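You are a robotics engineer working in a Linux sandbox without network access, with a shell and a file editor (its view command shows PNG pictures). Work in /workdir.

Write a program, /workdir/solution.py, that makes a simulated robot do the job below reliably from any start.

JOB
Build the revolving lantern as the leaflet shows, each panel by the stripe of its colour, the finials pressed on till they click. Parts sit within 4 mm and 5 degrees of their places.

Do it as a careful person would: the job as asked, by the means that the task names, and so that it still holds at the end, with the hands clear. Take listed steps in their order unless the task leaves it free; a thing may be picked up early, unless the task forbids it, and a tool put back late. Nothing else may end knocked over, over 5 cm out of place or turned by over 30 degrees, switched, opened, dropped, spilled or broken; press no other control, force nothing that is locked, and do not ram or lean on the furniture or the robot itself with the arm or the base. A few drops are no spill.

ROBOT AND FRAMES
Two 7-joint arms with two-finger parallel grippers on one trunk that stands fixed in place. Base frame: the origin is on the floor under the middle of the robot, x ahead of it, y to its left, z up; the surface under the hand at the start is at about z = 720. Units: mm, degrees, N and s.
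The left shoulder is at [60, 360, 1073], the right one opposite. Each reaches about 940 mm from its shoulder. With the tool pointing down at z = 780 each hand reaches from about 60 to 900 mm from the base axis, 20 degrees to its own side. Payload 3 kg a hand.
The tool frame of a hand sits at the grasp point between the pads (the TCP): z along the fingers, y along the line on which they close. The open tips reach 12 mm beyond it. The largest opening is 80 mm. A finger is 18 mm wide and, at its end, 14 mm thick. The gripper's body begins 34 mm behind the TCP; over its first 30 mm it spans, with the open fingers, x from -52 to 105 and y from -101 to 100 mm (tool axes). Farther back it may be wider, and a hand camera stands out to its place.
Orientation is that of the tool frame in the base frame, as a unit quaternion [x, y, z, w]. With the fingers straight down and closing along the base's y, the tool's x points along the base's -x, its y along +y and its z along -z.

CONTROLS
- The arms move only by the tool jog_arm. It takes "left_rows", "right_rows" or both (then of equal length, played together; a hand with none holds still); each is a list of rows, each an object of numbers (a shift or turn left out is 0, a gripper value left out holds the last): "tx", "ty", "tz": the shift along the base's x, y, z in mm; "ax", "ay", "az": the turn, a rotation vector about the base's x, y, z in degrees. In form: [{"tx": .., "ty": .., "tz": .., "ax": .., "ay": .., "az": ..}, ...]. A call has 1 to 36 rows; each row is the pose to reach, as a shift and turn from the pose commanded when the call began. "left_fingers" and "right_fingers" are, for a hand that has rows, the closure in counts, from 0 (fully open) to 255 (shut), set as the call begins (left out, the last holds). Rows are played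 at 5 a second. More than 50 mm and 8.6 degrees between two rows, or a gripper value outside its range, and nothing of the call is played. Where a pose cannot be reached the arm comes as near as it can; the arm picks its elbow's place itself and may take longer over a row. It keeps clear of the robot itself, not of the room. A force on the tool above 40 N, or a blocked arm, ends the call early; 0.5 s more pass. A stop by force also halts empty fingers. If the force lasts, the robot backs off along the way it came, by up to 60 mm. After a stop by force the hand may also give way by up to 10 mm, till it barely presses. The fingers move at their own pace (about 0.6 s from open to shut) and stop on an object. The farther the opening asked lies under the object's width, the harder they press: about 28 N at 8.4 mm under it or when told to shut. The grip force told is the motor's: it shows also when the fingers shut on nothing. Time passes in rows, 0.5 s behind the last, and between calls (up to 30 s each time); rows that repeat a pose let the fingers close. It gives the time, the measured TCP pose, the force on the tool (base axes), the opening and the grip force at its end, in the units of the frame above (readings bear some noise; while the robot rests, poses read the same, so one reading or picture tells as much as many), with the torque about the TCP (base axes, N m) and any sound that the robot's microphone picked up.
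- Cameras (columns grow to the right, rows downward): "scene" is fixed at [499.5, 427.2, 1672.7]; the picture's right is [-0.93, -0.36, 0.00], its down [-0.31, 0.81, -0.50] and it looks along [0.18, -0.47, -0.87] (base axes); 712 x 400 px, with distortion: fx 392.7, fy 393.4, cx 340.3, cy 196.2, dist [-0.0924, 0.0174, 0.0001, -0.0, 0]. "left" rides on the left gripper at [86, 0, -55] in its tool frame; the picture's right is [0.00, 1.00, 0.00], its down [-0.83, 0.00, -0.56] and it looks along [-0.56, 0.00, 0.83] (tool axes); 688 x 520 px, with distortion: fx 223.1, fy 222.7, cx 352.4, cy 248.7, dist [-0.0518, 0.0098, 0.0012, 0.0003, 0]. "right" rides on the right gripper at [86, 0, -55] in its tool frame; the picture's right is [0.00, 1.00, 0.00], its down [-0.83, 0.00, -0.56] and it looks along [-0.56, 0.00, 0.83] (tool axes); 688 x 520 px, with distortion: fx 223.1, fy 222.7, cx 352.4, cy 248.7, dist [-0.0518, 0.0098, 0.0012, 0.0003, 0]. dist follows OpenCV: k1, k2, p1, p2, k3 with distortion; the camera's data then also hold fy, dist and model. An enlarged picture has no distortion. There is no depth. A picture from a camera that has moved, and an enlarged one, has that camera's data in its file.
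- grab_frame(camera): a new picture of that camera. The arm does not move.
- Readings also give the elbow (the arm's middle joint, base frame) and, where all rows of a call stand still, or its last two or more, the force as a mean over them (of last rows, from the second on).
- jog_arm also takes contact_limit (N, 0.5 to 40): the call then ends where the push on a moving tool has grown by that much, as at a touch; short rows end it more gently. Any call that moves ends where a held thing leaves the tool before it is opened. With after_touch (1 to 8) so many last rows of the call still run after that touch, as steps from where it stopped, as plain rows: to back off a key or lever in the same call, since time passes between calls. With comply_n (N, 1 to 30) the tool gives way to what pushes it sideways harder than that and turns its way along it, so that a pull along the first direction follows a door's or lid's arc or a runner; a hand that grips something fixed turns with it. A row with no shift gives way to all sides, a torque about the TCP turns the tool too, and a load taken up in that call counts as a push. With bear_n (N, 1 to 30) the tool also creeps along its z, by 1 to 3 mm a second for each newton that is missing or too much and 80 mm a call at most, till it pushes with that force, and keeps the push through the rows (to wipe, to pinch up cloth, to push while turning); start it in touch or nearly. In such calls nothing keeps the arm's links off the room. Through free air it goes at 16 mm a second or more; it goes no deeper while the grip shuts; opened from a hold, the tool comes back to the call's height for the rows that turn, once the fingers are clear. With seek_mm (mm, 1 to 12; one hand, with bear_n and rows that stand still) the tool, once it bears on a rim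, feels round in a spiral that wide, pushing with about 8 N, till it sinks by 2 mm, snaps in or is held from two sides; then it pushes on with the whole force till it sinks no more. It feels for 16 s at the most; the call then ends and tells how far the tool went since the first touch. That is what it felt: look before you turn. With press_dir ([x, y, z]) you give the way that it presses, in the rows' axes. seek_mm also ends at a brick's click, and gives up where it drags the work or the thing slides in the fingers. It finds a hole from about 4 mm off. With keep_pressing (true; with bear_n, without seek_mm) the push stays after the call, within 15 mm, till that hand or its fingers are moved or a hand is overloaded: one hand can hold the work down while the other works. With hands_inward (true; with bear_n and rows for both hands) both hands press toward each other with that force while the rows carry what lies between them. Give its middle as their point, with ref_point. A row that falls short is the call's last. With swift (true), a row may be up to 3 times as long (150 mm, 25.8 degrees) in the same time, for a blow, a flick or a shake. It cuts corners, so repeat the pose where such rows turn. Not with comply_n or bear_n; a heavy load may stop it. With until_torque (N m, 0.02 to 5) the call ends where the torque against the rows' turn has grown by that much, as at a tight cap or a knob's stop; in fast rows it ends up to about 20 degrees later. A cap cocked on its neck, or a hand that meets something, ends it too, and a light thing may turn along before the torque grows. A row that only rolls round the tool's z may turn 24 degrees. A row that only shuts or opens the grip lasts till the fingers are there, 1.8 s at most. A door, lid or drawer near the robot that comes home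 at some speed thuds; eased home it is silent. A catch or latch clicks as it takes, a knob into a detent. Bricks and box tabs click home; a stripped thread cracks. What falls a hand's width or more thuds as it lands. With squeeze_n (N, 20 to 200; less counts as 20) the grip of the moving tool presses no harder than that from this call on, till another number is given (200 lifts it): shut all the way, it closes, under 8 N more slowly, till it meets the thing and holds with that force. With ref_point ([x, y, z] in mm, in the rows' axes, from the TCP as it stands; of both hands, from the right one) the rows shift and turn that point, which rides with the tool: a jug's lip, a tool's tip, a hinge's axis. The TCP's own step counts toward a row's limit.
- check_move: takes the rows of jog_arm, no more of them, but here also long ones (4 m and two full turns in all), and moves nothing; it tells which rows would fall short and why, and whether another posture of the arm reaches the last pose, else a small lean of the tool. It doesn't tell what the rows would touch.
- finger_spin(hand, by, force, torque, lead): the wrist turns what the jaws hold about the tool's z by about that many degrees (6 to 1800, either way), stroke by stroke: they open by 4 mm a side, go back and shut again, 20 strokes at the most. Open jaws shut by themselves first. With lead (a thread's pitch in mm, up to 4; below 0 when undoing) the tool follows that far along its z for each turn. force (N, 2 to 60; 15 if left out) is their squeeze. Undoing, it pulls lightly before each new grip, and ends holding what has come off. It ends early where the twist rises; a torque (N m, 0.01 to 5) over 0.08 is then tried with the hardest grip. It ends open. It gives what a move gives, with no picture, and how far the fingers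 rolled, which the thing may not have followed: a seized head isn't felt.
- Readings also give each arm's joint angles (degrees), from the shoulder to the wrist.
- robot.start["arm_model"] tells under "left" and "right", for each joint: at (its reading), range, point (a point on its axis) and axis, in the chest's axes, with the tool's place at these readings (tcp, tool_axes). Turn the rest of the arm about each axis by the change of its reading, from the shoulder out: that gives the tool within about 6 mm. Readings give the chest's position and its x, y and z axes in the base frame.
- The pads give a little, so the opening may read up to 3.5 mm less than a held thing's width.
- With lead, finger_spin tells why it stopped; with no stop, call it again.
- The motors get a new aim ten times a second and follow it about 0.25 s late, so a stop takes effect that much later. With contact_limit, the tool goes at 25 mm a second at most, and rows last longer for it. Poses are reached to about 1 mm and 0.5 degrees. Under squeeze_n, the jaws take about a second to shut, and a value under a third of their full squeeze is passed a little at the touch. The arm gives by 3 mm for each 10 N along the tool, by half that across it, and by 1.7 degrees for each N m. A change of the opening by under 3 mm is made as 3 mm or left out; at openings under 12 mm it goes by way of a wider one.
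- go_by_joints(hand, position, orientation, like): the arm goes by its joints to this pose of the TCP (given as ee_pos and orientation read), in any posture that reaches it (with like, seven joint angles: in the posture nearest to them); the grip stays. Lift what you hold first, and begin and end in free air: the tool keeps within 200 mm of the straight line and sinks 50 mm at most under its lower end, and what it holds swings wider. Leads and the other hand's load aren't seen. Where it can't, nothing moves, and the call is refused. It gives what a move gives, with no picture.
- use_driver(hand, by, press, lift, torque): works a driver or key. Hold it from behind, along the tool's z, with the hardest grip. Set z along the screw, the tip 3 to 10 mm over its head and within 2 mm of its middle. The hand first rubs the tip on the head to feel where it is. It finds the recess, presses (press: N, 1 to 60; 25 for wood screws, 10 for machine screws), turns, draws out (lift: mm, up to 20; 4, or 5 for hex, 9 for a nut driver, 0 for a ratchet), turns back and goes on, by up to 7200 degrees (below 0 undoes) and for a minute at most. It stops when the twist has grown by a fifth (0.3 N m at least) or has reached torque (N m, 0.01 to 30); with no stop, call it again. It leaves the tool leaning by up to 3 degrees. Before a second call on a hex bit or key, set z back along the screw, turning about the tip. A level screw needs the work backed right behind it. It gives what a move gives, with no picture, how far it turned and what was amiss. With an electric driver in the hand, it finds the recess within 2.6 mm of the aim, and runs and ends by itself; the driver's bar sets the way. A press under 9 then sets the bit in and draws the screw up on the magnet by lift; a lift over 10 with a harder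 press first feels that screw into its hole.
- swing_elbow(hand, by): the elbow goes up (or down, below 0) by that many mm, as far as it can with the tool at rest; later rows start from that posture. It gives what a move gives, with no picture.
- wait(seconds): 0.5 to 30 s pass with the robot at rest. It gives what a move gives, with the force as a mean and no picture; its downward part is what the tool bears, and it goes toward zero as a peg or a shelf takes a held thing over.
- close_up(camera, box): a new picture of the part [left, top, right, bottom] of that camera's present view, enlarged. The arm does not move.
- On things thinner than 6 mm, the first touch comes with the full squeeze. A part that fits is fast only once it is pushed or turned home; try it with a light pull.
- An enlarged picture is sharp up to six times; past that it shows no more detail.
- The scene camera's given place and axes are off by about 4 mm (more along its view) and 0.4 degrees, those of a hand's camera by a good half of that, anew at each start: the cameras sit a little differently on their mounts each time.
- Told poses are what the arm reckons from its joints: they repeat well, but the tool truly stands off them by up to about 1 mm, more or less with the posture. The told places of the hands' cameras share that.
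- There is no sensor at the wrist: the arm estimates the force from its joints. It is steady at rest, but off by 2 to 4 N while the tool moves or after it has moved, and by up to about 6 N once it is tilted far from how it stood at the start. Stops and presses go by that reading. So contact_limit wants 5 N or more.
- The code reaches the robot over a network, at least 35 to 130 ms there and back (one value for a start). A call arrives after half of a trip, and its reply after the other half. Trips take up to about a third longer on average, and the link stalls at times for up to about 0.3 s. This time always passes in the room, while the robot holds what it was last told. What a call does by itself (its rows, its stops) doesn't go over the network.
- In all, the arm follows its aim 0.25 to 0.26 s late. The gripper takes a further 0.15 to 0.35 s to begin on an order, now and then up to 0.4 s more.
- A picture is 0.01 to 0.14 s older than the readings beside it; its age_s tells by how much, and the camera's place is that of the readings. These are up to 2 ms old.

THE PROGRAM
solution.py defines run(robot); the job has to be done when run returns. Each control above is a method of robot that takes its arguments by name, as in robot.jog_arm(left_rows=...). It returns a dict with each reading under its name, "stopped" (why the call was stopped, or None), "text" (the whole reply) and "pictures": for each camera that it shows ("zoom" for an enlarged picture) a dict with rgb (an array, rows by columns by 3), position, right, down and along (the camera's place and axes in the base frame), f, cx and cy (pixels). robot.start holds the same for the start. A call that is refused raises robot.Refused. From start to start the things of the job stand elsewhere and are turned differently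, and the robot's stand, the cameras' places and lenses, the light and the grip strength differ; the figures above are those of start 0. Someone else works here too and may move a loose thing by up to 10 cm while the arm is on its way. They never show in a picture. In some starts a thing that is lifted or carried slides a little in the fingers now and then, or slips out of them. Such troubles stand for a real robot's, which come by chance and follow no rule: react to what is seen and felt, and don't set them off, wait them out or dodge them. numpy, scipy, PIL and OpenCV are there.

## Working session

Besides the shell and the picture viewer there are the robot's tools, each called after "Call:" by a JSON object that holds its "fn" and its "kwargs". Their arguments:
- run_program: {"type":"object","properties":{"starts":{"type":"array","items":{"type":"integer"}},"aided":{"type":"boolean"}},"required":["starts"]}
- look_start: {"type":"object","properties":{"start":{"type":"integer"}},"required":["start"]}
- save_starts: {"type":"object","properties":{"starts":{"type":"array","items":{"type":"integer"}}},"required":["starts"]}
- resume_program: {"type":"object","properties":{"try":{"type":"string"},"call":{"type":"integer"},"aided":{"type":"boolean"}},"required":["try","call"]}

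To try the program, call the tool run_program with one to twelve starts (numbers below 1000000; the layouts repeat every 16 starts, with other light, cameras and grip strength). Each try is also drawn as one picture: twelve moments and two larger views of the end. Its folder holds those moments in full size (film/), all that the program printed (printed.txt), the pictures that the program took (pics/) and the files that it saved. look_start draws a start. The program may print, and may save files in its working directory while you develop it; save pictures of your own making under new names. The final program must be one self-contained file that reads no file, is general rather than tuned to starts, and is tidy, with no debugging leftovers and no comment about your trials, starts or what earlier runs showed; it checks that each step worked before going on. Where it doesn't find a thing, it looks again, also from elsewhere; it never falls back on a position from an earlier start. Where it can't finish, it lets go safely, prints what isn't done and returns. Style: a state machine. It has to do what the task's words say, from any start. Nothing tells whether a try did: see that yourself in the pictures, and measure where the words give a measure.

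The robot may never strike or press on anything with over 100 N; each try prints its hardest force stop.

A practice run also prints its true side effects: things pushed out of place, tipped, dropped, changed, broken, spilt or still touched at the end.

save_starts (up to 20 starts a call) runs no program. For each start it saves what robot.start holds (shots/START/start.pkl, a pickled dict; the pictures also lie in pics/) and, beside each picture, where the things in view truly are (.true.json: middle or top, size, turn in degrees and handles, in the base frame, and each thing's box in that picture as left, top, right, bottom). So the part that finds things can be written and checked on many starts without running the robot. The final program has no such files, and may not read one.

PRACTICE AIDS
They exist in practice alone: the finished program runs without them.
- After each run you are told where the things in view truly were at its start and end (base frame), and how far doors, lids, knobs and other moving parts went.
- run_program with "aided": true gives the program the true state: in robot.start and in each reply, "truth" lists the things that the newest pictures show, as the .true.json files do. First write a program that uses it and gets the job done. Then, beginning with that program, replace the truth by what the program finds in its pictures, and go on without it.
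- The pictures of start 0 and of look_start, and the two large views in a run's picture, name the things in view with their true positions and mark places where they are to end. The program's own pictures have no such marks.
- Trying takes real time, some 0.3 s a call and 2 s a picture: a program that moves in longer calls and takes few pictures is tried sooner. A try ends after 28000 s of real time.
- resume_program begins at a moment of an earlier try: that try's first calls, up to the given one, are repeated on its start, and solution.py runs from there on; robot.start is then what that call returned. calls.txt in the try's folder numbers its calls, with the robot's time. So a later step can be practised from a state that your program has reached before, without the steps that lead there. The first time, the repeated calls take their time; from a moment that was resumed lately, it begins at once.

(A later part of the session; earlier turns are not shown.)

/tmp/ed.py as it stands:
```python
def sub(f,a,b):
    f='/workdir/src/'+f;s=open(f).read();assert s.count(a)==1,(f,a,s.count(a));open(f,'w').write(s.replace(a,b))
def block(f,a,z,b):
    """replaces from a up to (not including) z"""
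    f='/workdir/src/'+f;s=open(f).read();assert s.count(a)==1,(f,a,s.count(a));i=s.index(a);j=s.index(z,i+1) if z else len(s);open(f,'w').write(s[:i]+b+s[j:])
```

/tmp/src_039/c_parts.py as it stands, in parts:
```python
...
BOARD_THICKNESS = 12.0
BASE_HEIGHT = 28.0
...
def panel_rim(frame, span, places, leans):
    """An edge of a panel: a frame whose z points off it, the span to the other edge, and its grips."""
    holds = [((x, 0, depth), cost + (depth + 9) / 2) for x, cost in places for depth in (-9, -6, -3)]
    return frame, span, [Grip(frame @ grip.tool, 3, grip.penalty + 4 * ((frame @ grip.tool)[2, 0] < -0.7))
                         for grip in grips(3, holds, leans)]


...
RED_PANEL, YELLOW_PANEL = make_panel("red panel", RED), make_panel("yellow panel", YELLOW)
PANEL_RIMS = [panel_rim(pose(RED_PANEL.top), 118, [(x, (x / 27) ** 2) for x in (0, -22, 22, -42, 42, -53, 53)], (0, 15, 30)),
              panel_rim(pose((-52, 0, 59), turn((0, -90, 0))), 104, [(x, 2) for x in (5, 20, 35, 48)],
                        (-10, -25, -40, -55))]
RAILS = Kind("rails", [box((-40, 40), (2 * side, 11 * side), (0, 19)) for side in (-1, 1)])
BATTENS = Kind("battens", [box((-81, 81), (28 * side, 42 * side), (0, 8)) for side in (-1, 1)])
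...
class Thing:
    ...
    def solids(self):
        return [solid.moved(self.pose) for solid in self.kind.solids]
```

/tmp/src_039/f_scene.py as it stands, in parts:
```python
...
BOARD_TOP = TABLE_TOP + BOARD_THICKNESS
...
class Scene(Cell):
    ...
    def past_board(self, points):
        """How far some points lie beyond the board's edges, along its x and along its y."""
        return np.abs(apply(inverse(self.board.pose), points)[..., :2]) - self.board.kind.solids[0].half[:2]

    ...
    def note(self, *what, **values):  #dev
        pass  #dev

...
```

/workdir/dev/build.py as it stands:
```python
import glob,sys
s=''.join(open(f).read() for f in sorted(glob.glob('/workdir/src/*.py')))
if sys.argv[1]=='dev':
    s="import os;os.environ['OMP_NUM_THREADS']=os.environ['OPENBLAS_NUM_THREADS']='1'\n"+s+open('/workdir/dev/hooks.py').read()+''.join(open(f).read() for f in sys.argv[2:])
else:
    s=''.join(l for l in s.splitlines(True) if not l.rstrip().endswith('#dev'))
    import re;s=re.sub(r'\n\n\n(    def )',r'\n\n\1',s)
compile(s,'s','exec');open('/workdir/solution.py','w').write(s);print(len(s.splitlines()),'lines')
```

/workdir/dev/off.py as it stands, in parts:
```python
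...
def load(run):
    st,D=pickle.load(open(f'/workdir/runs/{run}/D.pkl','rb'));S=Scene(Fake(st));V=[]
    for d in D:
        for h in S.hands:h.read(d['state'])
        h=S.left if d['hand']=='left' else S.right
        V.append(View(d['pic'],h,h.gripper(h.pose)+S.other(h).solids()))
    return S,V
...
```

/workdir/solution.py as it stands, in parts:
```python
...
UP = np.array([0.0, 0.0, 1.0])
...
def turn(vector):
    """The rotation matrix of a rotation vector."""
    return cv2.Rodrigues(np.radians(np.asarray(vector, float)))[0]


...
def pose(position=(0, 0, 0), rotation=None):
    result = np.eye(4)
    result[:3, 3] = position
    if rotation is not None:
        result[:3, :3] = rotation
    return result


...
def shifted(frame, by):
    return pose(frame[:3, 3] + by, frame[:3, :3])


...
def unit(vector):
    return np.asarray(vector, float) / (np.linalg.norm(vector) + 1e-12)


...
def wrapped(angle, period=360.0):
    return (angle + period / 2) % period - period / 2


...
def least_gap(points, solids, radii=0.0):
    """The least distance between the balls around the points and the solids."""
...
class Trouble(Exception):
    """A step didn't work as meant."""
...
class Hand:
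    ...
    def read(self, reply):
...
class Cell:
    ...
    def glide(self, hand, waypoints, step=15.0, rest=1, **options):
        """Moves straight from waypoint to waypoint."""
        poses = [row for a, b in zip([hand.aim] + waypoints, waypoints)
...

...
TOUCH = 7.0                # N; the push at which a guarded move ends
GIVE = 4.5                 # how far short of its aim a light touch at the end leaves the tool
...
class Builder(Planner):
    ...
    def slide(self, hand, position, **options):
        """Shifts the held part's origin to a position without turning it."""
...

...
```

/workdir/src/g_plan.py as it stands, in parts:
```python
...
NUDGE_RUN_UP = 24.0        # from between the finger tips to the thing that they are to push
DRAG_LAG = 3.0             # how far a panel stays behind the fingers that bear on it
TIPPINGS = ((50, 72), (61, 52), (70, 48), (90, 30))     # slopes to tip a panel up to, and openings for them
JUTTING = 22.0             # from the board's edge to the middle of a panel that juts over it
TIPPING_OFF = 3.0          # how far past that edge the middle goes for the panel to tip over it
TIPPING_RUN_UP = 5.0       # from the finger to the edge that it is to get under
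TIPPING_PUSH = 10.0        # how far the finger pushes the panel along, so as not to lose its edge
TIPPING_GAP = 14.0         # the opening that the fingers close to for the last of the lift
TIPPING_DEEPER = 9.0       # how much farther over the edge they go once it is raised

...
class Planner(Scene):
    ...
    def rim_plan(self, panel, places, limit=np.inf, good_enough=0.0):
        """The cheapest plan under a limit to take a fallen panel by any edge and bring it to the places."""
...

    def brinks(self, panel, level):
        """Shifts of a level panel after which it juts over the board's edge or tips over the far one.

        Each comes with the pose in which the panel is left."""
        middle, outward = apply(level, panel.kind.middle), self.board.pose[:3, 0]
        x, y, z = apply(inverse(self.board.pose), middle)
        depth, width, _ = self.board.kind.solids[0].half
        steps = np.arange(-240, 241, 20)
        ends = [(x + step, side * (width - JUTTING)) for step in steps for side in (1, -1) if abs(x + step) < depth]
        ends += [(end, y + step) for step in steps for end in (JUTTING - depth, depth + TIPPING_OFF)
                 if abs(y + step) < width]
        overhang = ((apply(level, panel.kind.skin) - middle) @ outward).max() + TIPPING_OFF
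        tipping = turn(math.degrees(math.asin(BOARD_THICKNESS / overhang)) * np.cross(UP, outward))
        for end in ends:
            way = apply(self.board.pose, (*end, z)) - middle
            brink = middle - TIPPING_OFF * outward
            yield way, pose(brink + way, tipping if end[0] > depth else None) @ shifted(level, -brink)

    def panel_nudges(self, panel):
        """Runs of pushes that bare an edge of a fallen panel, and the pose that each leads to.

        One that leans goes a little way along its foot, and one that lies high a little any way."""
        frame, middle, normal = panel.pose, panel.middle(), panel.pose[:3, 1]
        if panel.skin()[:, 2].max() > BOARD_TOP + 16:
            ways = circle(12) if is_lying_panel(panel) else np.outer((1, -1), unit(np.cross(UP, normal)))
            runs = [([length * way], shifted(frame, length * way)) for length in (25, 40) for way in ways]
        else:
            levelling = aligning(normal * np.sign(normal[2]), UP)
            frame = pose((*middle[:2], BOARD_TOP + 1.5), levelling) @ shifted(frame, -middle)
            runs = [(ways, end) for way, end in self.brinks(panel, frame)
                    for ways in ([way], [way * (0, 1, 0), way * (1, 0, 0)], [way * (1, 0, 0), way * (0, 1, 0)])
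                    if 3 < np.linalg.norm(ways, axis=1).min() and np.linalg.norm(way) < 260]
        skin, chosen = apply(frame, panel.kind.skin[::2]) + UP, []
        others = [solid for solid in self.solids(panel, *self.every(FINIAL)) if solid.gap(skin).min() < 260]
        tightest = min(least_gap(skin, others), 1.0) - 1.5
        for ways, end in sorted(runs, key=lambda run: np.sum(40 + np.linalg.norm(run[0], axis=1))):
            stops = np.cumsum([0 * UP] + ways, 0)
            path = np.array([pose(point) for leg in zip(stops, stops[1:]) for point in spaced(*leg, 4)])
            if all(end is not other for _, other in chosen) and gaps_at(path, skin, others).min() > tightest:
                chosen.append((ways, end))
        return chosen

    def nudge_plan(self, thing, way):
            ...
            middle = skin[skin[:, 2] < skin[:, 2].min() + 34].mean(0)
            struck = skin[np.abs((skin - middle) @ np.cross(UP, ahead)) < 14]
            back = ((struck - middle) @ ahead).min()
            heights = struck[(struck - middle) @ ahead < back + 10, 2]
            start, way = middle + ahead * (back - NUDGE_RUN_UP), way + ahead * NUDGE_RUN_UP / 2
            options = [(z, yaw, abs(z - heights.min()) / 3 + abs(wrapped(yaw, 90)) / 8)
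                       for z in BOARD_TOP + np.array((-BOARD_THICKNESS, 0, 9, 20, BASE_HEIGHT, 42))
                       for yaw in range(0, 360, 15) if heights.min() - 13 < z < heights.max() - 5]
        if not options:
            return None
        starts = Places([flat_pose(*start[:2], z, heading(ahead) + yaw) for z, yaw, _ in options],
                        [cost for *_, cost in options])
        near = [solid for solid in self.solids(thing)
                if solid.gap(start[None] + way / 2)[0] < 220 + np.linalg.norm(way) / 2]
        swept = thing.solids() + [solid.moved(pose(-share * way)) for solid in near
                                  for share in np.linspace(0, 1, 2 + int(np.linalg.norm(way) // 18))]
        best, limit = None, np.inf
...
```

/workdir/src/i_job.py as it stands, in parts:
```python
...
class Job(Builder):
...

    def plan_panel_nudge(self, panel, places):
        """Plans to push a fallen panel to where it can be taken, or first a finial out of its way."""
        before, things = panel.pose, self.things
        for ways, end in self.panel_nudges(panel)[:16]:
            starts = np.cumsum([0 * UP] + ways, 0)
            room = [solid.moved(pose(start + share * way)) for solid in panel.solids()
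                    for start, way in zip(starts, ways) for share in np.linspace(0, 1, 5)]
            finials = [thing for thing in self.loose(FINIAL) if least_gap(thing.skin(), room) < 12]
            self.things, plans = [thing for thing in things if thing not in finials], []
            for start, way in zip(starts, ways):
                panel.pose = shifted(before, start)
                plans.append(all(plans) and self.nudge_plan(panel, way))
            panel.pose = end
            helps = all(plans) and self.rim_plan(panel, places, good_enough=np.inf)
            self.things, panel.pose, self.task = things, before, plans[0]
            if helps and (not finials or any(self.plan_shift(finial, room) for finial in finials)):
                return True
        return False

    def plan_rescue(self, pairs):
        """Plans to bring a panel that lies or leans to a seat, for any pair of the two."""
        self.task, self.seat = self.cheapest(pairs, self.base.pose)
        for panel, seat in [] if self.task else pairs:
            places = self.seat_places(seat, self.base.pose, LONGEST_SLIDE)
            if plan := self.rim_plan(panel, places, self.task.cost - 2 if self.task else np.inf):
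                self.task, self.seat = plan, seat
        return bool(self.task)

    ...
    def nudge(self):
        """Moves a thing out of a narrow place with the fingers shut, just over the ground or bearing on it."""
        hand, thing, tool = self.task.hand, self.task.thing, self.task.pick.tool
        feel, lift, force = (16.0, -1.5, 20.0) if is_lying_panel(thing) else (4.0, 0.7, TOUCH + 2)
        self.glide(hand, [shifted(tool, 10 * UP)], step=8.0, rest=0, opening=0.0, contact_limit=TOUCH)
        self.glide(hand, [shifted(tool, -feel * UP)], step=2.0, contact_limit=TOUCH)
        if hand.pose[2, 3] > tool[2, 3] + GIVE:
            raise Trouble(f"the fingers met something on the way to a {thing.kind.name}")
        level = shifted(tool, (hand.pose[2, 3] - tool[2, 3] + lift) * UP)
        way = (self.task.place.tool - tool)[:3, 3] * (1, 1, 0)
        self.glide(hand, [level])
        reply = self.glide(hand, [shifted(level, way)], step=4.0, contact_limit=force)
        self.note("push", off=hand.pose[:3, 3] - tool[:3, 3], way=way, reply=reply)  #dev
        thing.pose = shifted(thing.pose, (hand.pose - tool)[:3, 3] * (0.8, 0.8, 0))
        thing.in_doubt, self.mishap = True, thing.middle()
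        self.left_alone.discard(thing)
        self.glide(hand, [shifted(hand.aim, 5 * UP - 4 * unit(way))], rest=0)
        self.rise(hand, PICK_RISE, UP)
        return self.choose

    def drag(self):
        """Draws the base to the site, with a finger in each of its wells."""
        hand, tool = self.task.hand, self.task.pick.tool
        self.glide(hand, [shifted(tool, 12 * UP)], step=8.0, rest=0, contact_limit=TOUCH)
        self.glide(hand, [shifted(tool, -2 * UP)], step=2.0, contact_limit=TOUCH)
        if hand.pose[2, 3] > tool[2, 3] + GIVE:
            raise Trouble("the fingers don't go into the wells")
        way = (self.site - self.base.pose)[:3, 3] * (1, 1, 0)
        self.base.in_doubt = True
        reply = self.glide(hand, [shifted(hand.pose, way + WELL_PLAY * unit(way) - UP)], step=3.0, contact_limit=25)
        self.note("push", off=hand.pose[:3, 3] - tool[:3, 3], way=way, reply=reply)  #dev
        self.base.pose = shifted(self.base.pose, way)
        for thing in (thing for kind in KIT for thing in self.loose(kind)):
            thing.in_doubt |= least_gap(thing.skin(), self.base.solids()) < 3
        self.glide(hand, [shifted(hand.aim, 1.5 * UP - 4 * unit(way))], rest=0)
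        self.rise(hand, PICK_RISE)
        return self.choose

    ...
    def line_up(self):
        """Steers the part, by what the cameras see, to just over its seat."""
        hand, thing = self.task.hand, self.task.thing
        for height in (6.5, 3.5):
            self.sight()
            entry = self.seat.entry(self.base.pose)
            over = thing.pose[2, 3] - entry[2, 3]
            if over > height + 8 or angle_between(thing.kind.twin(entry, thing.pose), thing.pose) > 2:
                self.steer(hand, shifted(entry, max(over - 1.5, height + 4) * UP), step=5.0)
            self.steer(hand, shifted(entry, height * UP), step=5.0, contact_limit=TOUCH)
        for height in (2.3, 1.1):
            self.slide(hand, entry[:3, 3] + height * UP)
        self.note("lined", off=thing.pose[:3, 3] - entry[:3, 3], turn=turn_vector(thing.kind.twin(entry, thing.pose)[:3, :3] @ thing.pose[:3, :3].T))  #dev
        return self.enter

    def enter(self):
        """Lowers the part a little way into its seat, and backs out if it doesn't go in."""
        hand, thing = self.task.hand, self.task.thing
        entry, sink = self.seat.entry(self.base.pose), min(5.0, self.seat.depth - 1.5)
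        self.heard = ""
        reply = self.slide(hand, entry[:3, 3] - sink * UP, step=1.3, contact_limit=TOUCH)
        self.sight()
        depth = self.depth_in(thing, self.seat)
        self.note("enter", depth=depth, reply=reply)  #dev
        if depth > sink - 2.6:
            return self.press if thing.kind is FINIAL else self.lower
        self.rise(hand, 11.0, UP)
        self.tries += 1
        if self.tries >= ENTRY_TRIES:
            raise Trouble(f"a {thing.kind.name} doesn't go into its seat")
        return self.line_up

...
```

```bash
cd /workdir; cp /tmp/src_039/*.py src/; grep -n "is_lying_panel\|past_board\|is_fallen_panel\|DRAG_LAG\|JUTTING\|TIPPING_OFF" src/*.py; cat src/f_scene.py
```

```text
src/f_scene.py:23:def is_fallen_panel(thing):
src/f_scene.py:27:def is_lying_panel(thing):
src/f_scene.py:48:    def past_board(self, points):
src/f_scene.py:97:            for axis in np.flatnonzero(np.abs(self.past_board(middle)) < kind.radius):
src/f_scene.py:293:        pitch = 0.3 if thing.kind in PANELS and not is_fallen_panel(thing) else 1.5
src/g_plan.py:11:DRAG_LAG = 3.0             # how far a panel stays behind the fingers that bear on it
src/g_plan.py:13:JUTTING = 22.0             # from the board's edge to the middle of a panel that juts over it
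src/g_plan.py:14:TIPPING_OFF = 3.0          # how far past that edge the middle goes for the panel to tip over it
src/g_plan.py:318:        ends = [(x + step, side * (width - JUTTING)) for step in steps for side in (1, -1) if abs(x + step) < depth]
src/g_plan.py:319:        ends += [(end, y + step) for step in steps for end in (JUTTING - depth, depth + TIPPING_OFF)
src/g_plan.py:321:        overhang = ((apply(level, panel.kind.skin) - middle) @ outward).max() + TIPPING_OFF
src/g_plan.py:325:            brink = middle - TIPPING_OFF * outward
src/g_plan.py:334:            ways = circle(12) if is_lying_panel(panel) else np.outer((1, -1), unit(np.cross(UP, normal)))
src/g_plan.py:357:        if is_lying_panel(thing):
src/g_plan.py:358:            start = skin[self.past_board(skin + way).max(1) < 0].mean(0) + 4 * UP
src/g_plan.py:359:            way = way + DRAG_LAG * ahead
src/h_skills.py:43:            other.in_doubt |= is_fallen_panel(other) and least_gap(other.skin(), thing.solids()) < 3
src/i_job.py:224:        if self.plan_rescue([pair for pair in pairs if is_fallen_panel(pair[0])]):
src/i_job.py:241:                    for part, own in self.due_pairs() if is_fallen_panel(part))
src/i_job.py:321:        feel, lift, force = (16.0, -1.5, 20.0) if is_lying_panel(thing) else (4.0, 0.7, TOUCH + 2)
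# ----------------------------------------------------------------------------------------------
# Finding the things on the table.
# ----------------------------------------------------------------------------------------------
BOARD_TOP = TABLE_TOP + BOARD_THICKNESS
WORK_AREA = (450, -750), (1100, 600)
TABLE_SPAN = 230, 580                       # from the middle of the board
RESTING = (5, 5, 0.5, 0.5, 0.5, 10)         # how far off a first guess of a pose may be
TIPPED = (5, 5, 5, 15, 15, 15)
GOOD_FIT, SURE_FIT = 0.42, 0.58
EDGE_ON_FIT = 0.25
POLISH_TRIES = 50
PANELS = (RED_PANEL, YELLOW_PANEL)
KIT = {RED_PANEL: 2, YELLOW_PANEL: 2, CROWN: 1, CAROUSEL: 1, POST: 4, SPINDLE: 1, TEA_LIGHT: 2,
       FINIAL: 4}
STANDS = {RED_PANEL: RAILS, YELLOW_PANEL: RAILS, POST: RACK, SPINDLE: RACK, CROWN: BATTENS}
KIT_ROOM = box((-210, 110), (-480, 440), (0, 165))      # around the base


def is_racked(thing):
    return STANDS.get(thing.kind) is RACK and tilt_of(thing.pose) < 10


def is_fallen_panel(thing):
    return thing.kind in PANELS and tilt_of(thing.pose) > 7


def is_lying_panel(thing):
    return thing.kind in PANELS and np.ptp(thing.skin()[:, 2]) < 50


def regauged(thing):
    """Turns a round thing about its axis so that its y lies level."""
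    if thing.kind.is_round and 3 < tilt_of(thing.pose) < 177:
        level = thing.pose[:3, :3].T @ np.cross(UP, thing.pose[:3, 2])
        thing.pose = thing.pose @ flat_pose(0, 0, 0, heading(level) - 90)


class Scene(Cell):
    """The cell, and the means to learn what stands where in it."""

    def __init__(self, robot):
        super().__init__(robot)
        self.base = self.board = None

    def every(self, kind):
        return [thing for thing in self.things if thing.kind is kind]

    def past_board(self, points):
        """How far some points lie beyond the board's edges, along its x and along its y."""
        return np.abs(apply(inverse(self.board.pose), points)[..., :2]) - self.board.kind.solids[0].half[:2]

    def best_views(self, thing, views, count=4):
        """The sharpest views of a thing, each from another place."""
        skin, solids, rated = thing.skin()[::1 + len(thing.kind.skin) // 40], self.solids(thing), []
        for view in views:
            sharpness = view.focus / view.project(thing.middle())[1]
            seen = view.shows(skin, solids).mean()
            if seen > 0.25:
                rated.append((seen ** 2 * sharpness, view))
        chosen = []
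        for _, view in sorted(rated, key=lambda pair: -pair[0]):
            if all(distance(view.told, other.told) > 5 for other in chosen):
                chosen.append(view)
        return chosen[:count]

    def measure(self, thing, views, spread, reaches=(8.0,), judges=None):
        """Fits a thing to views from where it is believed to be, and gives the fit's quality."""
        fit = Fit(views, [thing], self.solids(thing))
        freedom = fit.free([thing], spread, pose(thing.middle()))
        for reach in reaches:
            fit.search(freedom, reach)
        if len(views) > 1:
            fit.free_views(views, 0.4, 0.03)
        fit.refine()
        regauged(thing)
        return fit.quality(thing, judges)

    def guesses(self, kind, frame, fallen):
        """The poses worth trying for a kind around a rough one, with their spreads and handicaps."""
        middle, upright = apply(frame, kind.middle), tilt_of(frame) < 1
        if kind is POST and upright:
            frame = flat_pose(*frame[:3, 3], yaw_of(self.board.pose))
        yield (frame, RESTING, 0.0) if upright else (frame, TIPPED, 0.03)
        if kind is CROWN and upright:
            for height in (BOARD_TOP, BOARD_TOP + 8):
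                yield pose(np.r_[frame[:2, 3], height], frame[:3, :3]), RESTING, 0.0
        if kind is POST and upright:
            for yaw in (22.5, 45, 67.5):
                yield frame @ flat_pose(0, 0, 0, yaw), RESTING, 0.06
        if kind is FINIAL or (kind in (TEA_LIGHT, CAROUSEL) and fallen):
            floor = round(Thing(kind, frame).skin()[:, 2].min())
            for rest in kind.rests:
                for yaw in range(0, 360, 45 if tilt_of(rest) > 1 else 360):
                    yield flat_pose(*middle[:2], floor, yaw) @ rest, (3, 3, 0.7, 2, 2, 20), 0.0
        if kind in (TEA_LIGHT, CAROUSEL) and self.board:
            local = apply(inverse(self.board.pose), middle)
            for axis in np.flatnonzero(np.abs(self.past_board(middle)) < kind.radius):
                outward = self.board.pose[:3, axis] * np.sign(local[axis])
                for tilt in (15, 30, 45):
                    rotation = turn(tilt * np.cross(UP, outward))
                    centre = np.r_[middle[:2], BOARD_TOP - 5 + kind.middle[2]]
                    yield pose(centre - rotation @ kind.middle, rotation), TIPPED, 0.04

    def identify(self, kind, frame, views, fallen=False):
        """The best fit of a kind near a rough pose: the thing and the fit's quality."""
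        views = self.best_views(Thing(kind, frame), views)
        best = Thing(kind, frame), 0.0
        for start, spread, handicap in self.guesses(kind, frame, fallen) if len(views) > fallen else ():
            thing = Thing(kind, start)
            reach = 8.0 + kind.radius / 20
            quality = self.measure(thing, views, spread, (reach, reach / 2)) - handicap
            if quality > best[1]:
                best = thing, quality
        best[0].views = views
        return self.polish(*best) if fallen and best[1] > GOOD_FIT / 2 else best

    def oddness(self, thing):
        """A handicap for a pose that cuts into things, floats, lies off the table or is hardly seen."""
        firm = [solid for other in self.things if other.kind.edges is not None for solid in other.solids()]
        beyond = np.abs(apply(inverse(self.board.pose), thing.middle())[:2]) - TABLE_SPAN
        faults = [-least_gap(thing.skin(), [TABLE] + firm) - 2, least_gap(thing.skin(), self.solids()) - 4, *beyond]
        return 0.03 * np.maximum(faults, 0).sum() + (len(self.best_views(thing, thing.views)) < 2)

    def polish(self, thing, quality):
        """Starts a fit anew from poses all around the best so far that isn't odd."""
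        kind, random = thing.kind, np.random.default_rng(0)
        quality, idle = quality - self.oddness(thing), 0
        while idle < POLISH_TRIES * (1 if quality > GOOD_FIT / 2 else 0.2):
            spin = turn(random.normal(size=3) * (5, 5, 25 if kind is POST else 5) * max(1, 40 / kind.radius))
            over = turn(np.array((180 * (kind in (POST, SPINDLE)), 90 * (kind in PANELS), 0)) * (idle % 3 == 2))
            shift = random.normal(size=3) * np.ptp(kind.skin, axis=0).clip(50) / 10
            other = Thing(kind, thing.pose @ pose(kind.middle + shift, spin @ over) @ pose(-kind.middle))
            other.views = thing.views
            value = self.measure(other, thing.views, TIPPED, (12.0, 6.0))
            value -= self.oddness(other) if value > quality else 0.0
            idle = 0 if value > quality + 0.01 else idle + 1
            if value > quality:
                thing.pose, quality = other.pose, value
        return thing, quality

    def sightings(self, kind, count, views, area, heights, fallen=False):
        """Things of a kind that may be in an area of the views and aren't known, with their qualities."""
        low = [BOARD, RACK, BATTENS, BASE] + [CROWN] * (RED not in kind.inner[:, 3])
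        covered = [solid for thing in self.things if thing.kind not in low for solid in thing.solids()]
        covered += [stripe.moved(base.pose) for base in self.every(BASE) for stripe in STRIPES]
        rests = kind.rests if fallen or kind is FINIAL else kind.rests[:1]
        for frame, _ in ColourMap(views, covered, *area).candidates(kind, rests, heights, count):
            if not self.is_known(Thing(kind, frame)):
                thing, quality = self.identify(kind, frame, views, fallen)
                self.note("find", thing, score=_, quality=quality)  #dev
                if not self.is_known(thing):
                    yield thing, quality

    def is_known(self, thing):
        """Whether a thing takes much the same room as a known one of its kind."""
        for other in self.every(thing.kind):
            gaps = np.min([solid.gap(thing.skin()) for solid in other.solids()], 0)
            if np.mean(gaps < 2) > 0.25 or np.linalg.norm(other.middle() - thing.middle()) < 14:
                return True
        return False

    def find(self, kind, count, views, area, heights):
        """Seeks things of a kind in an area of the views, notes them and gives them."""
        found = []
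        for thing, quality in self.sightings(kind, 2 * count + 3, views, area, heights):
            if quality > GOOD_FIT:
                found.append(thing)
                self.things.append(thing)
                if len(found) == count:
                    break
        return found

    def note(self, *what, **values):  #dev
        pass  #dev

    def calibrate(self, views):
        """Finds how each camera sits on its mount from views of the base, taken all round."""
        views = [view for view in views if view.shows(self.base.skin()[::9]).mean() > 0.8]
        fit = Fit(views, [self.base], self.solids(self.base))
        fit.free([self.base], (8, 8, 0.5, 0.02, 0.02, 3))
        mounts = {hand: fit.free([view for view in views if view.hand is hand], (1.5, 1.5, 3, 0.25, 0.25, 0.25))
                  for hand in self.hands}
        for view in views:
            leeway = fit.free([view], (7, 7, 3, 0.1, 0.1, 1.5), pose(self.base.middle()))
            for reach in (18.0, 6.0):
                fit.search(leeway, reach, views=[view])
            leeway.spread /= 1000
        fit.refine((3.5, 5.0, 3.5))
        fit.free_views(views, 0.35, 0.03)
        fit.refine()
        for hand, mount in mounts.items():
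            hand.mount_error = hand.mount_error @ mount.motion()
        quality = fit.quality(self.base)
        for view in views:
            view.pose = view.told @ view.hand.mount_error
        return quality

    def balance(self, views):
        """Takes the board's colour in each camera from the ground around the base."""
        ring = np.vstack([apply(self.base.pose, circle(60) * radius) for radius in (120, 135, 150)])
        for hand in self.hands:
            samples = [view.sample(view.project(ring)[0][None])[0, view.shows(ring, self.solids())]
                       for view in views if view.hand is hand]
            samples = np.vstack(samples + [BOARD_COLOUR])
            bright = samples[samples[:, 1] >= np.percentile(samples[:, 1], 35)]
            whole = bright[bright.max(1) < 250] if (bright.max(1) < 250).sum() > 20 else bright
            hand.board_colour = np.median(whole / whole[:, 1:2], 0) * np.median(bright[:, 1])

    def find_base(self):
        """Finds the base in a wide view, from where the hands are or from above the table."""
        table = np.array([(x, y, BOARD_TOP) for x in (500, 950) for y in (-350, 350)])
        places = [(hand, None) for hand in self.hands]
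        places += [(hand, pose((500, hand.arm.side * y, 1100), tool_rotation(0, 10)))
                   for y in (120, 300) for hand in self.hands[::-1]]
        for hand, place in places:
            if place is not None:
                self.travel(hand, place)
            found = self.find(BASE, 1, [self.picture(hand, table)], WORK_AREA, [BOARD_TOP])
            if found:
                found[0].pose = BASE.twin(found[0].pose, np.eye(4))
                return found[0]
        raise Trouble("the base is nowhere to be seen")

    def region(self, xs, ys, z):
        """The corners of a rectangle that lies as given from the base."""
        return self.base.pose[:3, 3] + [(x, y, z) for x in xs for y in ys]

    def tour(self, stops):
        """Views of some regions from each stop, which is a hand and what it is to face."""
        views = []
        for hand, regions, *wishes in stops:
            if self.face(hand, regions[0], *wishes, hidden_by=[]):
                views += [self.picture(hand, region, 20) for region in regions]
        return views

    def find_kit(self, views):
        """Seeks the parts that are still missing, and tells whether none is missing now."""
        middle = self.base.pose[:2, 3]
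        area = middle + (-300, -560), middle + (220, 520)
        for kind, count in KIT.items():
            missing = count - len(self.every(kind))
            heights = {CROWN: [BOARD_TOP + 8], TEA_LIGHT: [BOARD_TOP, TABLE_TOP],
                       CAROUSEL: [BOARD_TOP, TABLE_TOP]}.get(kind, [BOARD_TOP])
            for thing in self.find(kind, missing, views, area, heights) if missing else ():
                if kind in STANDS:
                    yaw = yaw_of((thing if kind in PANELS else self.board).pose)
                    self.things.append(Thing(STANDS[kind], flat_pose(*thing.pose[:2, 3], BOARD_TOP, yaw)))
        return all(len(self.every(kind)) == count for kind, count in KIT.items())

    def take_stock(self):
        """Looks over the table, calibrates the cameras and finds all the parts."""
        self.things, self.unexplored = [], [box((450, 1200), (-700, 700), (TABLE_TOP, 1000))]
        self.base = self.find_base()
        middle = self.base.pose[:3, 3]
        self.board = Thing(BOARD, pose(middle + (-41, 0, -BOARD_THICKNESS)))
        self.things = [self.base, self.board]
        leaflet = Thing(LEAFLET, pose(middle + (135, 20, -BOARD_THICKNESS)))
        self.unexplored = [KIT_ROOM.moved(pose(middle))] + leaflet.solids()
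        base, centre = self.region((-80, 80), (-80, 80), 28), self.region((-230, 110), (-170, 170), 8)
        right, left = self.region((-240, 130), (-490, -90), 8), self.region((-230, 110), (90, 430), 50)
        far = self.region((-40, 150), (-490, -90), 8)
        views = self.tour([
            (self.right, [right, base], 200, 55, 400, 0), (self.right, [base, centre], 180, 55, 290, 0),
            (self.right, [base, centre], -90, 55, 290, 90), (self.right, [far, right, base], 0, 80, 380, 180),
            (self.left, [left, base], 170, 50, 380, 0), (self.left, [base, centre], 135, 55, 290, 0),
            (self.left, [base, centre], 90, 55, 290, -90), (self.left, [left, base], 0, 80, 400, 180)])
        if self.calibrate(views) < GOOD_FIT:
            raise Trouble("the views of the base don't agree")
        self.balance(views)
        self.board.pose = pose(self.base.pose[:3, 3] + (-41, 0, -BOARD_THICKNESS))
        self.measure(self.board, views, (30, 30, 0.02, 0.02, 0.02, 2), (40, 15, 6))
        wide = [view for view in views if view.focus < 500]
        behind = middle[:2] + (60, -350), middle[:2] + (420, 350)
        if not self.find(LEAFLET, 1, wide, behind, [TABLE_TOP]):
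            self.things.append(leaflet)
        del self.unexplored[1:]
        for y in (-290, -440, -150, 0, 200, None):
            if self.find_kit(views):
                self.unexplored = []
                return
            if y is None:
                raise Trouble("not all the parts are to be seen")
            hand = self.right if middle[1] + y < 0 else self.left
            near, far = (self.region(xs, (y - 110, y + 110), 8) for xs in ((-240, 0), (-40, 170)))
            views += self.tour([(hand, [far, near], 0, 75, 270, 180),
                                (hand, [near, far], 90 * hand.arm.side, 55, 280)])

    def confirm(self, thing, hand):
        """Measures a thing anew in a picture from a hand near it; tells whether it is still there."""
        view, believed = self.picture(hand, thing.skin(), 22), thing.pose
        views = [view] + self.best_views(thing, thing.views, 3)
        fit = Fit(views, [thing], self.solids(thing))
        pitch = 0.3 if thing.kind in PANELS and not is_fallen_panel(thing) else 1.5
        fit.free([thing], (1.5, 1.5, 0.7, 1.5, pitch, 2), flat_pose(*thing.middle(), yaw_of(believed)))
        fit.free_views(views[1:], 1.0, 0.1)
        whole = fit.free(views[1:] + [thing], (1.2, 1.2, 0.5, 0.02, 0.02, 0.02), pose(thing.middle()))
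        fit.search(whole, 4.0, views=[view])
        fit.refine()
        quality = fit.quality(thing, [view])
        self.note("confirm", thing, views=[view], quality=quality, moved=thing.middle() - apply(believed, thing.kind.middle))  #dev
        if quality < GOOD_FIT:
            thing.pose = believed
        return quality >= (EDGE_ON_FIT if thing.kind in PANELS else GOOD_FIT)

    def spot(self, thing, views, span):
        """The best fit for a missing thing within a span of where it was, lying or standing."""
        centre = thing.middle()[:2]
        heights = [BOARD_TOP, TABLE_TOP] + [apply(other.pose, other.kind.top)[2] for other in self.things
                                            if other.kind in (BASE, CROWN)]
        heights += [BOARD_TOP + height for height in (RAILS.top[2], BASE_HEIGHT + BAR_LENGTH) if thing.kind in PANELS]
        best = self.identify(thing.kind, thing.pose, views, True)
        self.note("find", best[0], quality=best[1])  #dev
        others = self.sightings(thing.kind, 6, views, (centre - span, centre + span), heights, True)
        while best[1] < SURE_FIT and (other := next(others, None)):
            best = max(best, other, key=lambda sighting: sighting[1])
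        return best

    def seek(self, thing):
        """Finds a thing again that may not be where it was believed to be, looking ever wider."""
        centre, views = np.r_[thing.middle()[:2], BOARD_TOP], []
        hands = sorted(self.hands, key=lambda hand: np.linalg.norm(hand.arm.shoulder - centre))
        self.things.remove(thing)
        height = min(BASE_HEIGHT + thing.kind.top[2], thing.skin()[:, 2].max() - BOARD_TOP)
        self.unexplored = [cylinder(100 + thing.kind.radius, (0, max(height, thing.kind.top[2]))).moved(pose(centre))]
        try:
            for span, hand in ((130, hands[0]), (260, hands[0]), (260, hands[1]), (450, hands[0])):
                region = centre + [(x * span, y * span, 0) for x, y in CORNERS]
                core = centre + (region - centre) * 90 / span
                fresh = self.tour([(hand, [core, region], azimuth + span / 4, elevation, 190 + span / 2)
                                   for azimuth, elevation in ((150, 60), (40, 75), (-90, 65))])
                views += fresh
                for chosen in (views, fresh) if views != fresh else (views,):
                    found, quality = self.spot(thing, chosen, span)
                    if quality > GOOD_FIT + 0.05:
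                        self.note("found", found, views=found.views, q=quality)  #dev
                        thing.pose, thing.views, thing.in_doubt = found.pose, found.views, False
                        return
        finally:
            self.things.append(thing)
            self.unexplored = []
        raise Lost(f"a {thing.kind.name} is lost")
```

```bash
cd /workdir; cat > /tmp/e.py <<'EOF'
exec(open('/workdir/dev/ed.py').read())
block('f_scene.py','def is_lying_panel','def regauged','')
block('f_scene.py','    def past_board','    def best_views','')
sub('f_scene.py','''            for axis in np.flatnonzero(np.abs(self.past_board(middle)) < kind.radius):
''','''            from_edges = np.abs(local[:2]) - self.board.kind.solids[0].half[:2]
            for axis in np.flatnonzero(np.abs(from_edges) < kind.radius):
''')
block('g_plan.py','DRAG_LAG = ','TIPPINGS = ','')
block('g_plan.py','JUTTING = ','TIPPING_RUN_UP = ','')
sub('g_plan.py','TIPPING_DEEPER = 9.0','TIPPING_DEEPER = 7.0')
block('g_plan.py','    def brinks','        if not options:','''    def panel_nudges(self, panel):
        """Short clear ways along which a leaning panel can be pushed on its foot."""
        foot, skin, others = np.cross(UP, panel.pose[:3, 1]), panel.skin()[::2] + UP, self.solids(panel)
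        if np.ptp(skin[:, 2]) < LOWEST_LEANING:
            return []
        tightest = min(least_gap(skin, others), 1.0) - 1.5
        return [way for way in np.outer((25, -25, 40, -40), unit(foot))
                if all(least_gap(skin + share * way, others) > tightest for share in np.linspace(0, 1, 10))]

    def nudge_plan(self, thing, way):
        """The cheapest plan to push a thing along a way with the fingers shut, or None."""
        ahead, skin = unit(way), thing.skin()
        middle = skin[skin[:, 2] < skin[:, 2].min() + 34].mean(0)
        struck = skin[np.abs((skin - middle) @ np.cross(UP, ahead)) < 14]
        back = ((struck - middle) @ ahead).min()
        heights = struck[(struck - middle) @ ahead < back + 10, 2]
        start, way = middle + ahead * (back - NUDGE_RUN_UP), way + ahead * NUDGE_RUN_UP / 2
        options = [(z, yaw, abs(z - heights.min()) / 3 + abs(wrapped(yaw, 90)) / 8)
                   for z in BOARD_TOP + np.array((-BOARD_THICKNESS, 0, 9, 20, BASE_HEIGHT, 42))
                   for yaw in range(0, 360, 15) if heights.min() - 13 < z < heights.max() - 5]
''')
sub('g_plan.py','TIPPINGS = ','LOWEST_LEANING = 50.0      # the height of a panel that leans rather than lies\nTIPPINGS = ')
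block('i_job.py','    def plan_panel_nudge','    def plan_rescue','''    def plan_panel_nudge(self, panel, places):
        """Plans to push a leaning panel to where it can be taken."""
        before = panel.pose
        for way in self.panel_nudges(panel):
            self.task, panel.pose = self.nudge_plan(panel, way), shifted(before, way)
            helps = self.task and self.rim_plan(panel, places, good_enough=np.inf)
            panel.pose = before
            if helps:
                return True
        return False

''')
block('i_job.py','        """Moves a thing out of a narrow','        self.note("push", off=hand.pose[:3, 3] - tool[:3, 3], way=way, reply=reply)  #dev\n        thing.pose','''        """Pushes a thing out of a narrow place, with the shut fingers just over the ground."""
        hand, thing, tool = self.task.hand, self.task.thing, self.task.pick.tool
        self.glide(hand, [shifted(tool, 10 * UP)], step=8.0, rest=0, opening=0.0, contact_limit=TOUCH)
        self.glide(hand, [shifted(tool, -4 * UP)], step=2.0, contact_limit=TOUCH)
        if hand.pose[2, 3] > tool[2, 3] + GIVE:
            raise Trouble(f"the fingers met something on the way to a {thing.kind.name}")
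        level = shifted(tool, (hand.pose[2, 3] - tool[2, 3] + 0.7) * UP)
        way = (self.task.place.tool - tool)[:3, 3] * (1, 1, 0)
        self.glide(hand, [level])
        self.glide(hand, [shifted(level, way)], step=4.0, contact_limit=TOUCH + 2)
''')
s=open('/workdir/src/i_job.py').read()
s=s.replace('way=way, reply=reply)  #dev','way=way)  #dev').replace('reply = self.glide(hand, [shifted(hand.pose, way + WELL','self.glide(hand, [shifted(hand.pose, way + WELL').replace('reply = self.slide(hand, entry','self.slide(hand, entry').replace('depth=depth, reply=reply)','depth=depth)')
open('/workdir/src/i_job.py','w').write(s)
block('c_parts.py','PANEL_RIMS = ','RAILS = ','''PANEL_RIMS = [
    panel_rim(pose(RED_PANEL.top), 118, [(x, (x / 27) ** 2) for x in (0, -22, 22, -42, 42)], (0, 15, 30)),
    panel_rim(pose((-52, 0, 59), turn((0, -90, 0))), 104, [(x, 2) for x in (5, 20, 35, 48)], (-10, -25, -40, -55))]
''')
EOF
python /tmp/e.py; diff -r /tmp/src_033 src | grep -c '^[<>]'; python dev/build.py final; awk 'length>120' solution.py; python -m pyflakes solution.py 2>&1 | head; ls /tmp/t*.py; git -C /workdir status 2>&1 | head -1; grep -n "PANEL_RIMS" -A3 /tmp/src_03*/c_parts.py | cut -c1-200
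```

```text
327
2814 lines
python3.13: No module named pyflakes
/tmp/t.py
/tmp/t1.py
/tmp/t2.py
/tmp/t3.py
/tmp/t4.py
/tmp/t5.py
/tmp/t6.py
/tmp/t7.py
/tmp/t8.py
bash: line 401: git: command not found
/tmp/src_039/c_parts.py:308:PANEL_RIMS = [panel_rim(pose(RED_PANEL.top), 118, [(x, (x / 27) ** 2) for x in (0, -22, 22, -42, 42, -53, 53)], (0, 15, 30)),
/tmp/src_039/c_parts.py-309-              panel_rim(pose((-52, 0, 59), turn((0, -90, 0))), 104, [(x, 2) for x in (5, 20, 35, 48)],
/tmp/src_039/c_parts.py-310-                        (-10, -25, -40, -55))]
/tmp/src_039/c_parts.py-311-RAILS = Kind("rails", [box((-40, 40), (2 * side, 11 * side), (0, 19)) for side in (-1, 1)])
```

```bash
cd /workdir; ls -lt /tmp/t*.py | head -5; cat /tmp/t6.py | head -40; cat /tmp/t5.py | head -30
```

```text
-rw-r--r-- 1 agent agent  810 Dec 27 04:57 /tmp/t7.py
-rw-r--r-- 1 agent agent 1011 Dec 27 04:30 /tmp/t8.py
-rw-r--r-- 1 agent agent 1573 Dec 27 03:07 /tmp/t5.py
-rw-r--r-- 1 agent agent  650 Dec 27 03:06 /tmp/t6.py
-rw-r--r-- 1 agent agent 1174 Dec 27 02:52 /tmp/t4.py
exec(open('/workdir/dev/rp.py').read())
D={**pickle.load(open('/tmp/fallen0.pkl','rb')),**pickle.load(open('/tmp/fallen1.pkl','rb'))}
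for run in sys.argv[1:]:
    job=job_from('/workdir/states/028_start76_320.pkl');B=job.origin[:3,3]
    job.things=[t for t in job.things if t.kind not in PANELS]+[Thing(RED_PANEL if 'red' in n else YELLOW_PANEL,shifted(p,B)) for n,p in D[run]]
    for seat in job.seats:
        if seat.step==6:seat.thing=next((p for p in job.loose(seat.kind) if job.misfit(seat,p)<1),None)
    f=[t for t in job.things if t.kind in PANELS and tilt_of(t.pose)>7]
    show(job,'%s %s %.0f'%(run,f[0].middle()-B,tilt_of(f[0].pose)))
exec(open('/workdir/dev/rp.py').read())
D={**pickle.load(open('/tmp/fallen0.pkl','rb')),**pickle.load(open('/tmp/fallen1.pkl','rb'))}
for run in ('028_start76',):
    job=job_from('/workdir/states/028_start76_320.pkl');B=job.origin[:3,3]
    job.things=[t for t in job.things if t.kind not in PANELS]+[Thing(RED_PANEL if 'red' in n else YELLOW_PANEL,shifted(p,B)) for n,p in D[run]]
    for seat in job.seats:
        if seat.step==6:seat.thing=next((p for p in job.loose(seat.kind) if job.misfit(seat,p)<1),None)
    f=[t for t in job.things if t.kind in PANELS and tilt_of(t.pose)>7][0]
    job.things=[t for t in job.things if t is f or t.kind not in PANELS or t in job.lantern()]
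    print(run,B,job.base.pose[:3,3]-B)

    way=job.panel_nudges(f)[0]
    st=job.stance
    stats={}
    def stance(hand,grip,places,solids,limit,barred):
        if not barred:
            tools=places.frames@grip.tool
            best=None
            for i,t in enumerate(tools):
                sl=hand.arm.slack(t)
                if sl<0:continue
                gp=[(s.gap(apply(t,PALM_SKIN)).min(),k) for k,s in enumerate(solids)];gf=[(s.gap(apply(t,finger_skin(7))).min(),k) for k,s in enumerate(solids)]
                r=(min(min(gp)[0]-3,min(gf)[0]-.8),min(gp),min(gf),t[:3,3]-B,t[:3,2]*10,t[:3,1]*10,solids[min(gp)[1]].frame[:3,3]-B,solids[min(gf)[1]].frame[:3,3]-B)
                if best is None or r[0]>best[0]:best=r
            if best:print(hand.name,best)
        return st(hand,grip,places,solids,limit,barred)
    job.stance=stance
    print(job.nudge_plan(f,way))
```

```bash
cd /workdir; python dev/build.py dev; cat dev/off.py | head -20; python -c "
import pickle
D={**pickle.load(open('/tmp/fallen0.pkl','rb')),**pickle.load(open('/tmp/fallen1.pkl','rb'))};print(' '.join(D))" > /tmp/keys; cat /tmp/keys; timeout 500 python /tmp/t6.py $(cat /tmp/keys) 2>&1 | cut -c1-200
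```

```text
2892 lines
import os;os.environ['OMP_NUM_THREADS']=os.environ['OPENBLAS_NUM_THREADS']='1'
import pickle,json,glob,sys,time
exec(compile(''.join(open(f).read() for f in sorted(glob.glob('/workdir/src/*.py'))),'all','exec'))
np.set_printoptions(suppress=True,precision=1,linewidth=200)
def truth(s):
    T={}
    for f in glob.glob(f'/workdir/shots/{s%16}/pics/*.true.json'):
        for t in json.load(open(f))['things']: T[(t['name'],tuple(t['centre']))]=t
    return list(T.values())
class Fake:
    class Refused(Exception): pass
    def __init__(s,start): s.start=start
def load(run):
    st,D=pickle.load(open(f'/workdir/runs/{run}/D.pkl','rb'));S=Scene(Fake(st));V=[]
    for d in D:
        for h in S.hands:h.read(d['state'])
        h=S.left if d['hand']=='left' else S.right
        V.append(View(d['pic'],h,h.gripper(h.pose)+S.other(h).solids()))
    return S,V
def overlay(view,things,solids,crop=None,size=None):
028_start76 027_start102 027_start104 027_start106 027_start101 027_start103 027_start105 027_start107
028_start76 [-11.5 -82.5  56.3] 18 red panel right c28.0 nudge open 16 tcp [ 66.4 -92.   60.9] z [-0.6  7.3 -6.8] by [-36.8  -3.8   0. ] 11s
027_start102 [-13.6 -63.3  29.8] 90 yellow panel right c22.6 arc open 72 tcp [ -40.2 -113.9   52.2] z [ 6.2  2.2 -7.5] by [18.  63.  48.4] 7s
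027_start104 [   7.9 -193.8   56.3] 17 yellow panel right c12.1 direct open 19 tcp [  26.1 -157.4  107. ] z [-2.8  1.1 -9.5] by [  9.6 251.2  38.5] 2s
027_start106 [  -5.1 -133.1    1.2] 90 red panel right c4.2 direct open 19 tcp [ -41.9 -362.1  111.6] z [-0.3 -3.4 -9.4] by [103.8 363.9  28.7] 1s
027_start101 [  -6.2 -173.    51.4] 28 yellow panel right c7.1 arc open 30 tcp [   9.5 -148.7  103.9] z [  0.  -0. -10.] by [ 33.6 235.3  29.3] 1s
027_start103 [   0.5 -212.5   53.5] 26 red panel right c4.2 direct open 19 tcp [ -41.9 -362.3  111.8] z [-0.3 -3.4 -9.4] by [103.4 364.   28.6] 4s
027_start105 [-25.3 -51.   29.8] 90 yellow panel right c26.0 arc open 72 tcp [-70.7 -89.9  56.4] z [ 6.7  2.6 -6.9] by [10.1 52.7 48.3] 8s
027_start107 [-11.3 -84.4  28.8] 101 yellow panel right c26.3 arc open 72 tcp [-40.5 -96.6  49.6] z [ 5.8  2.5 -7.7] by [-13.7 195.3 100.5] 3s
```

```bash
cd /workdir; python dev/build.py dev; rm -rf /tmp/src_041; cp -r src /tmp/src_041
```

```text
2892 lines
```

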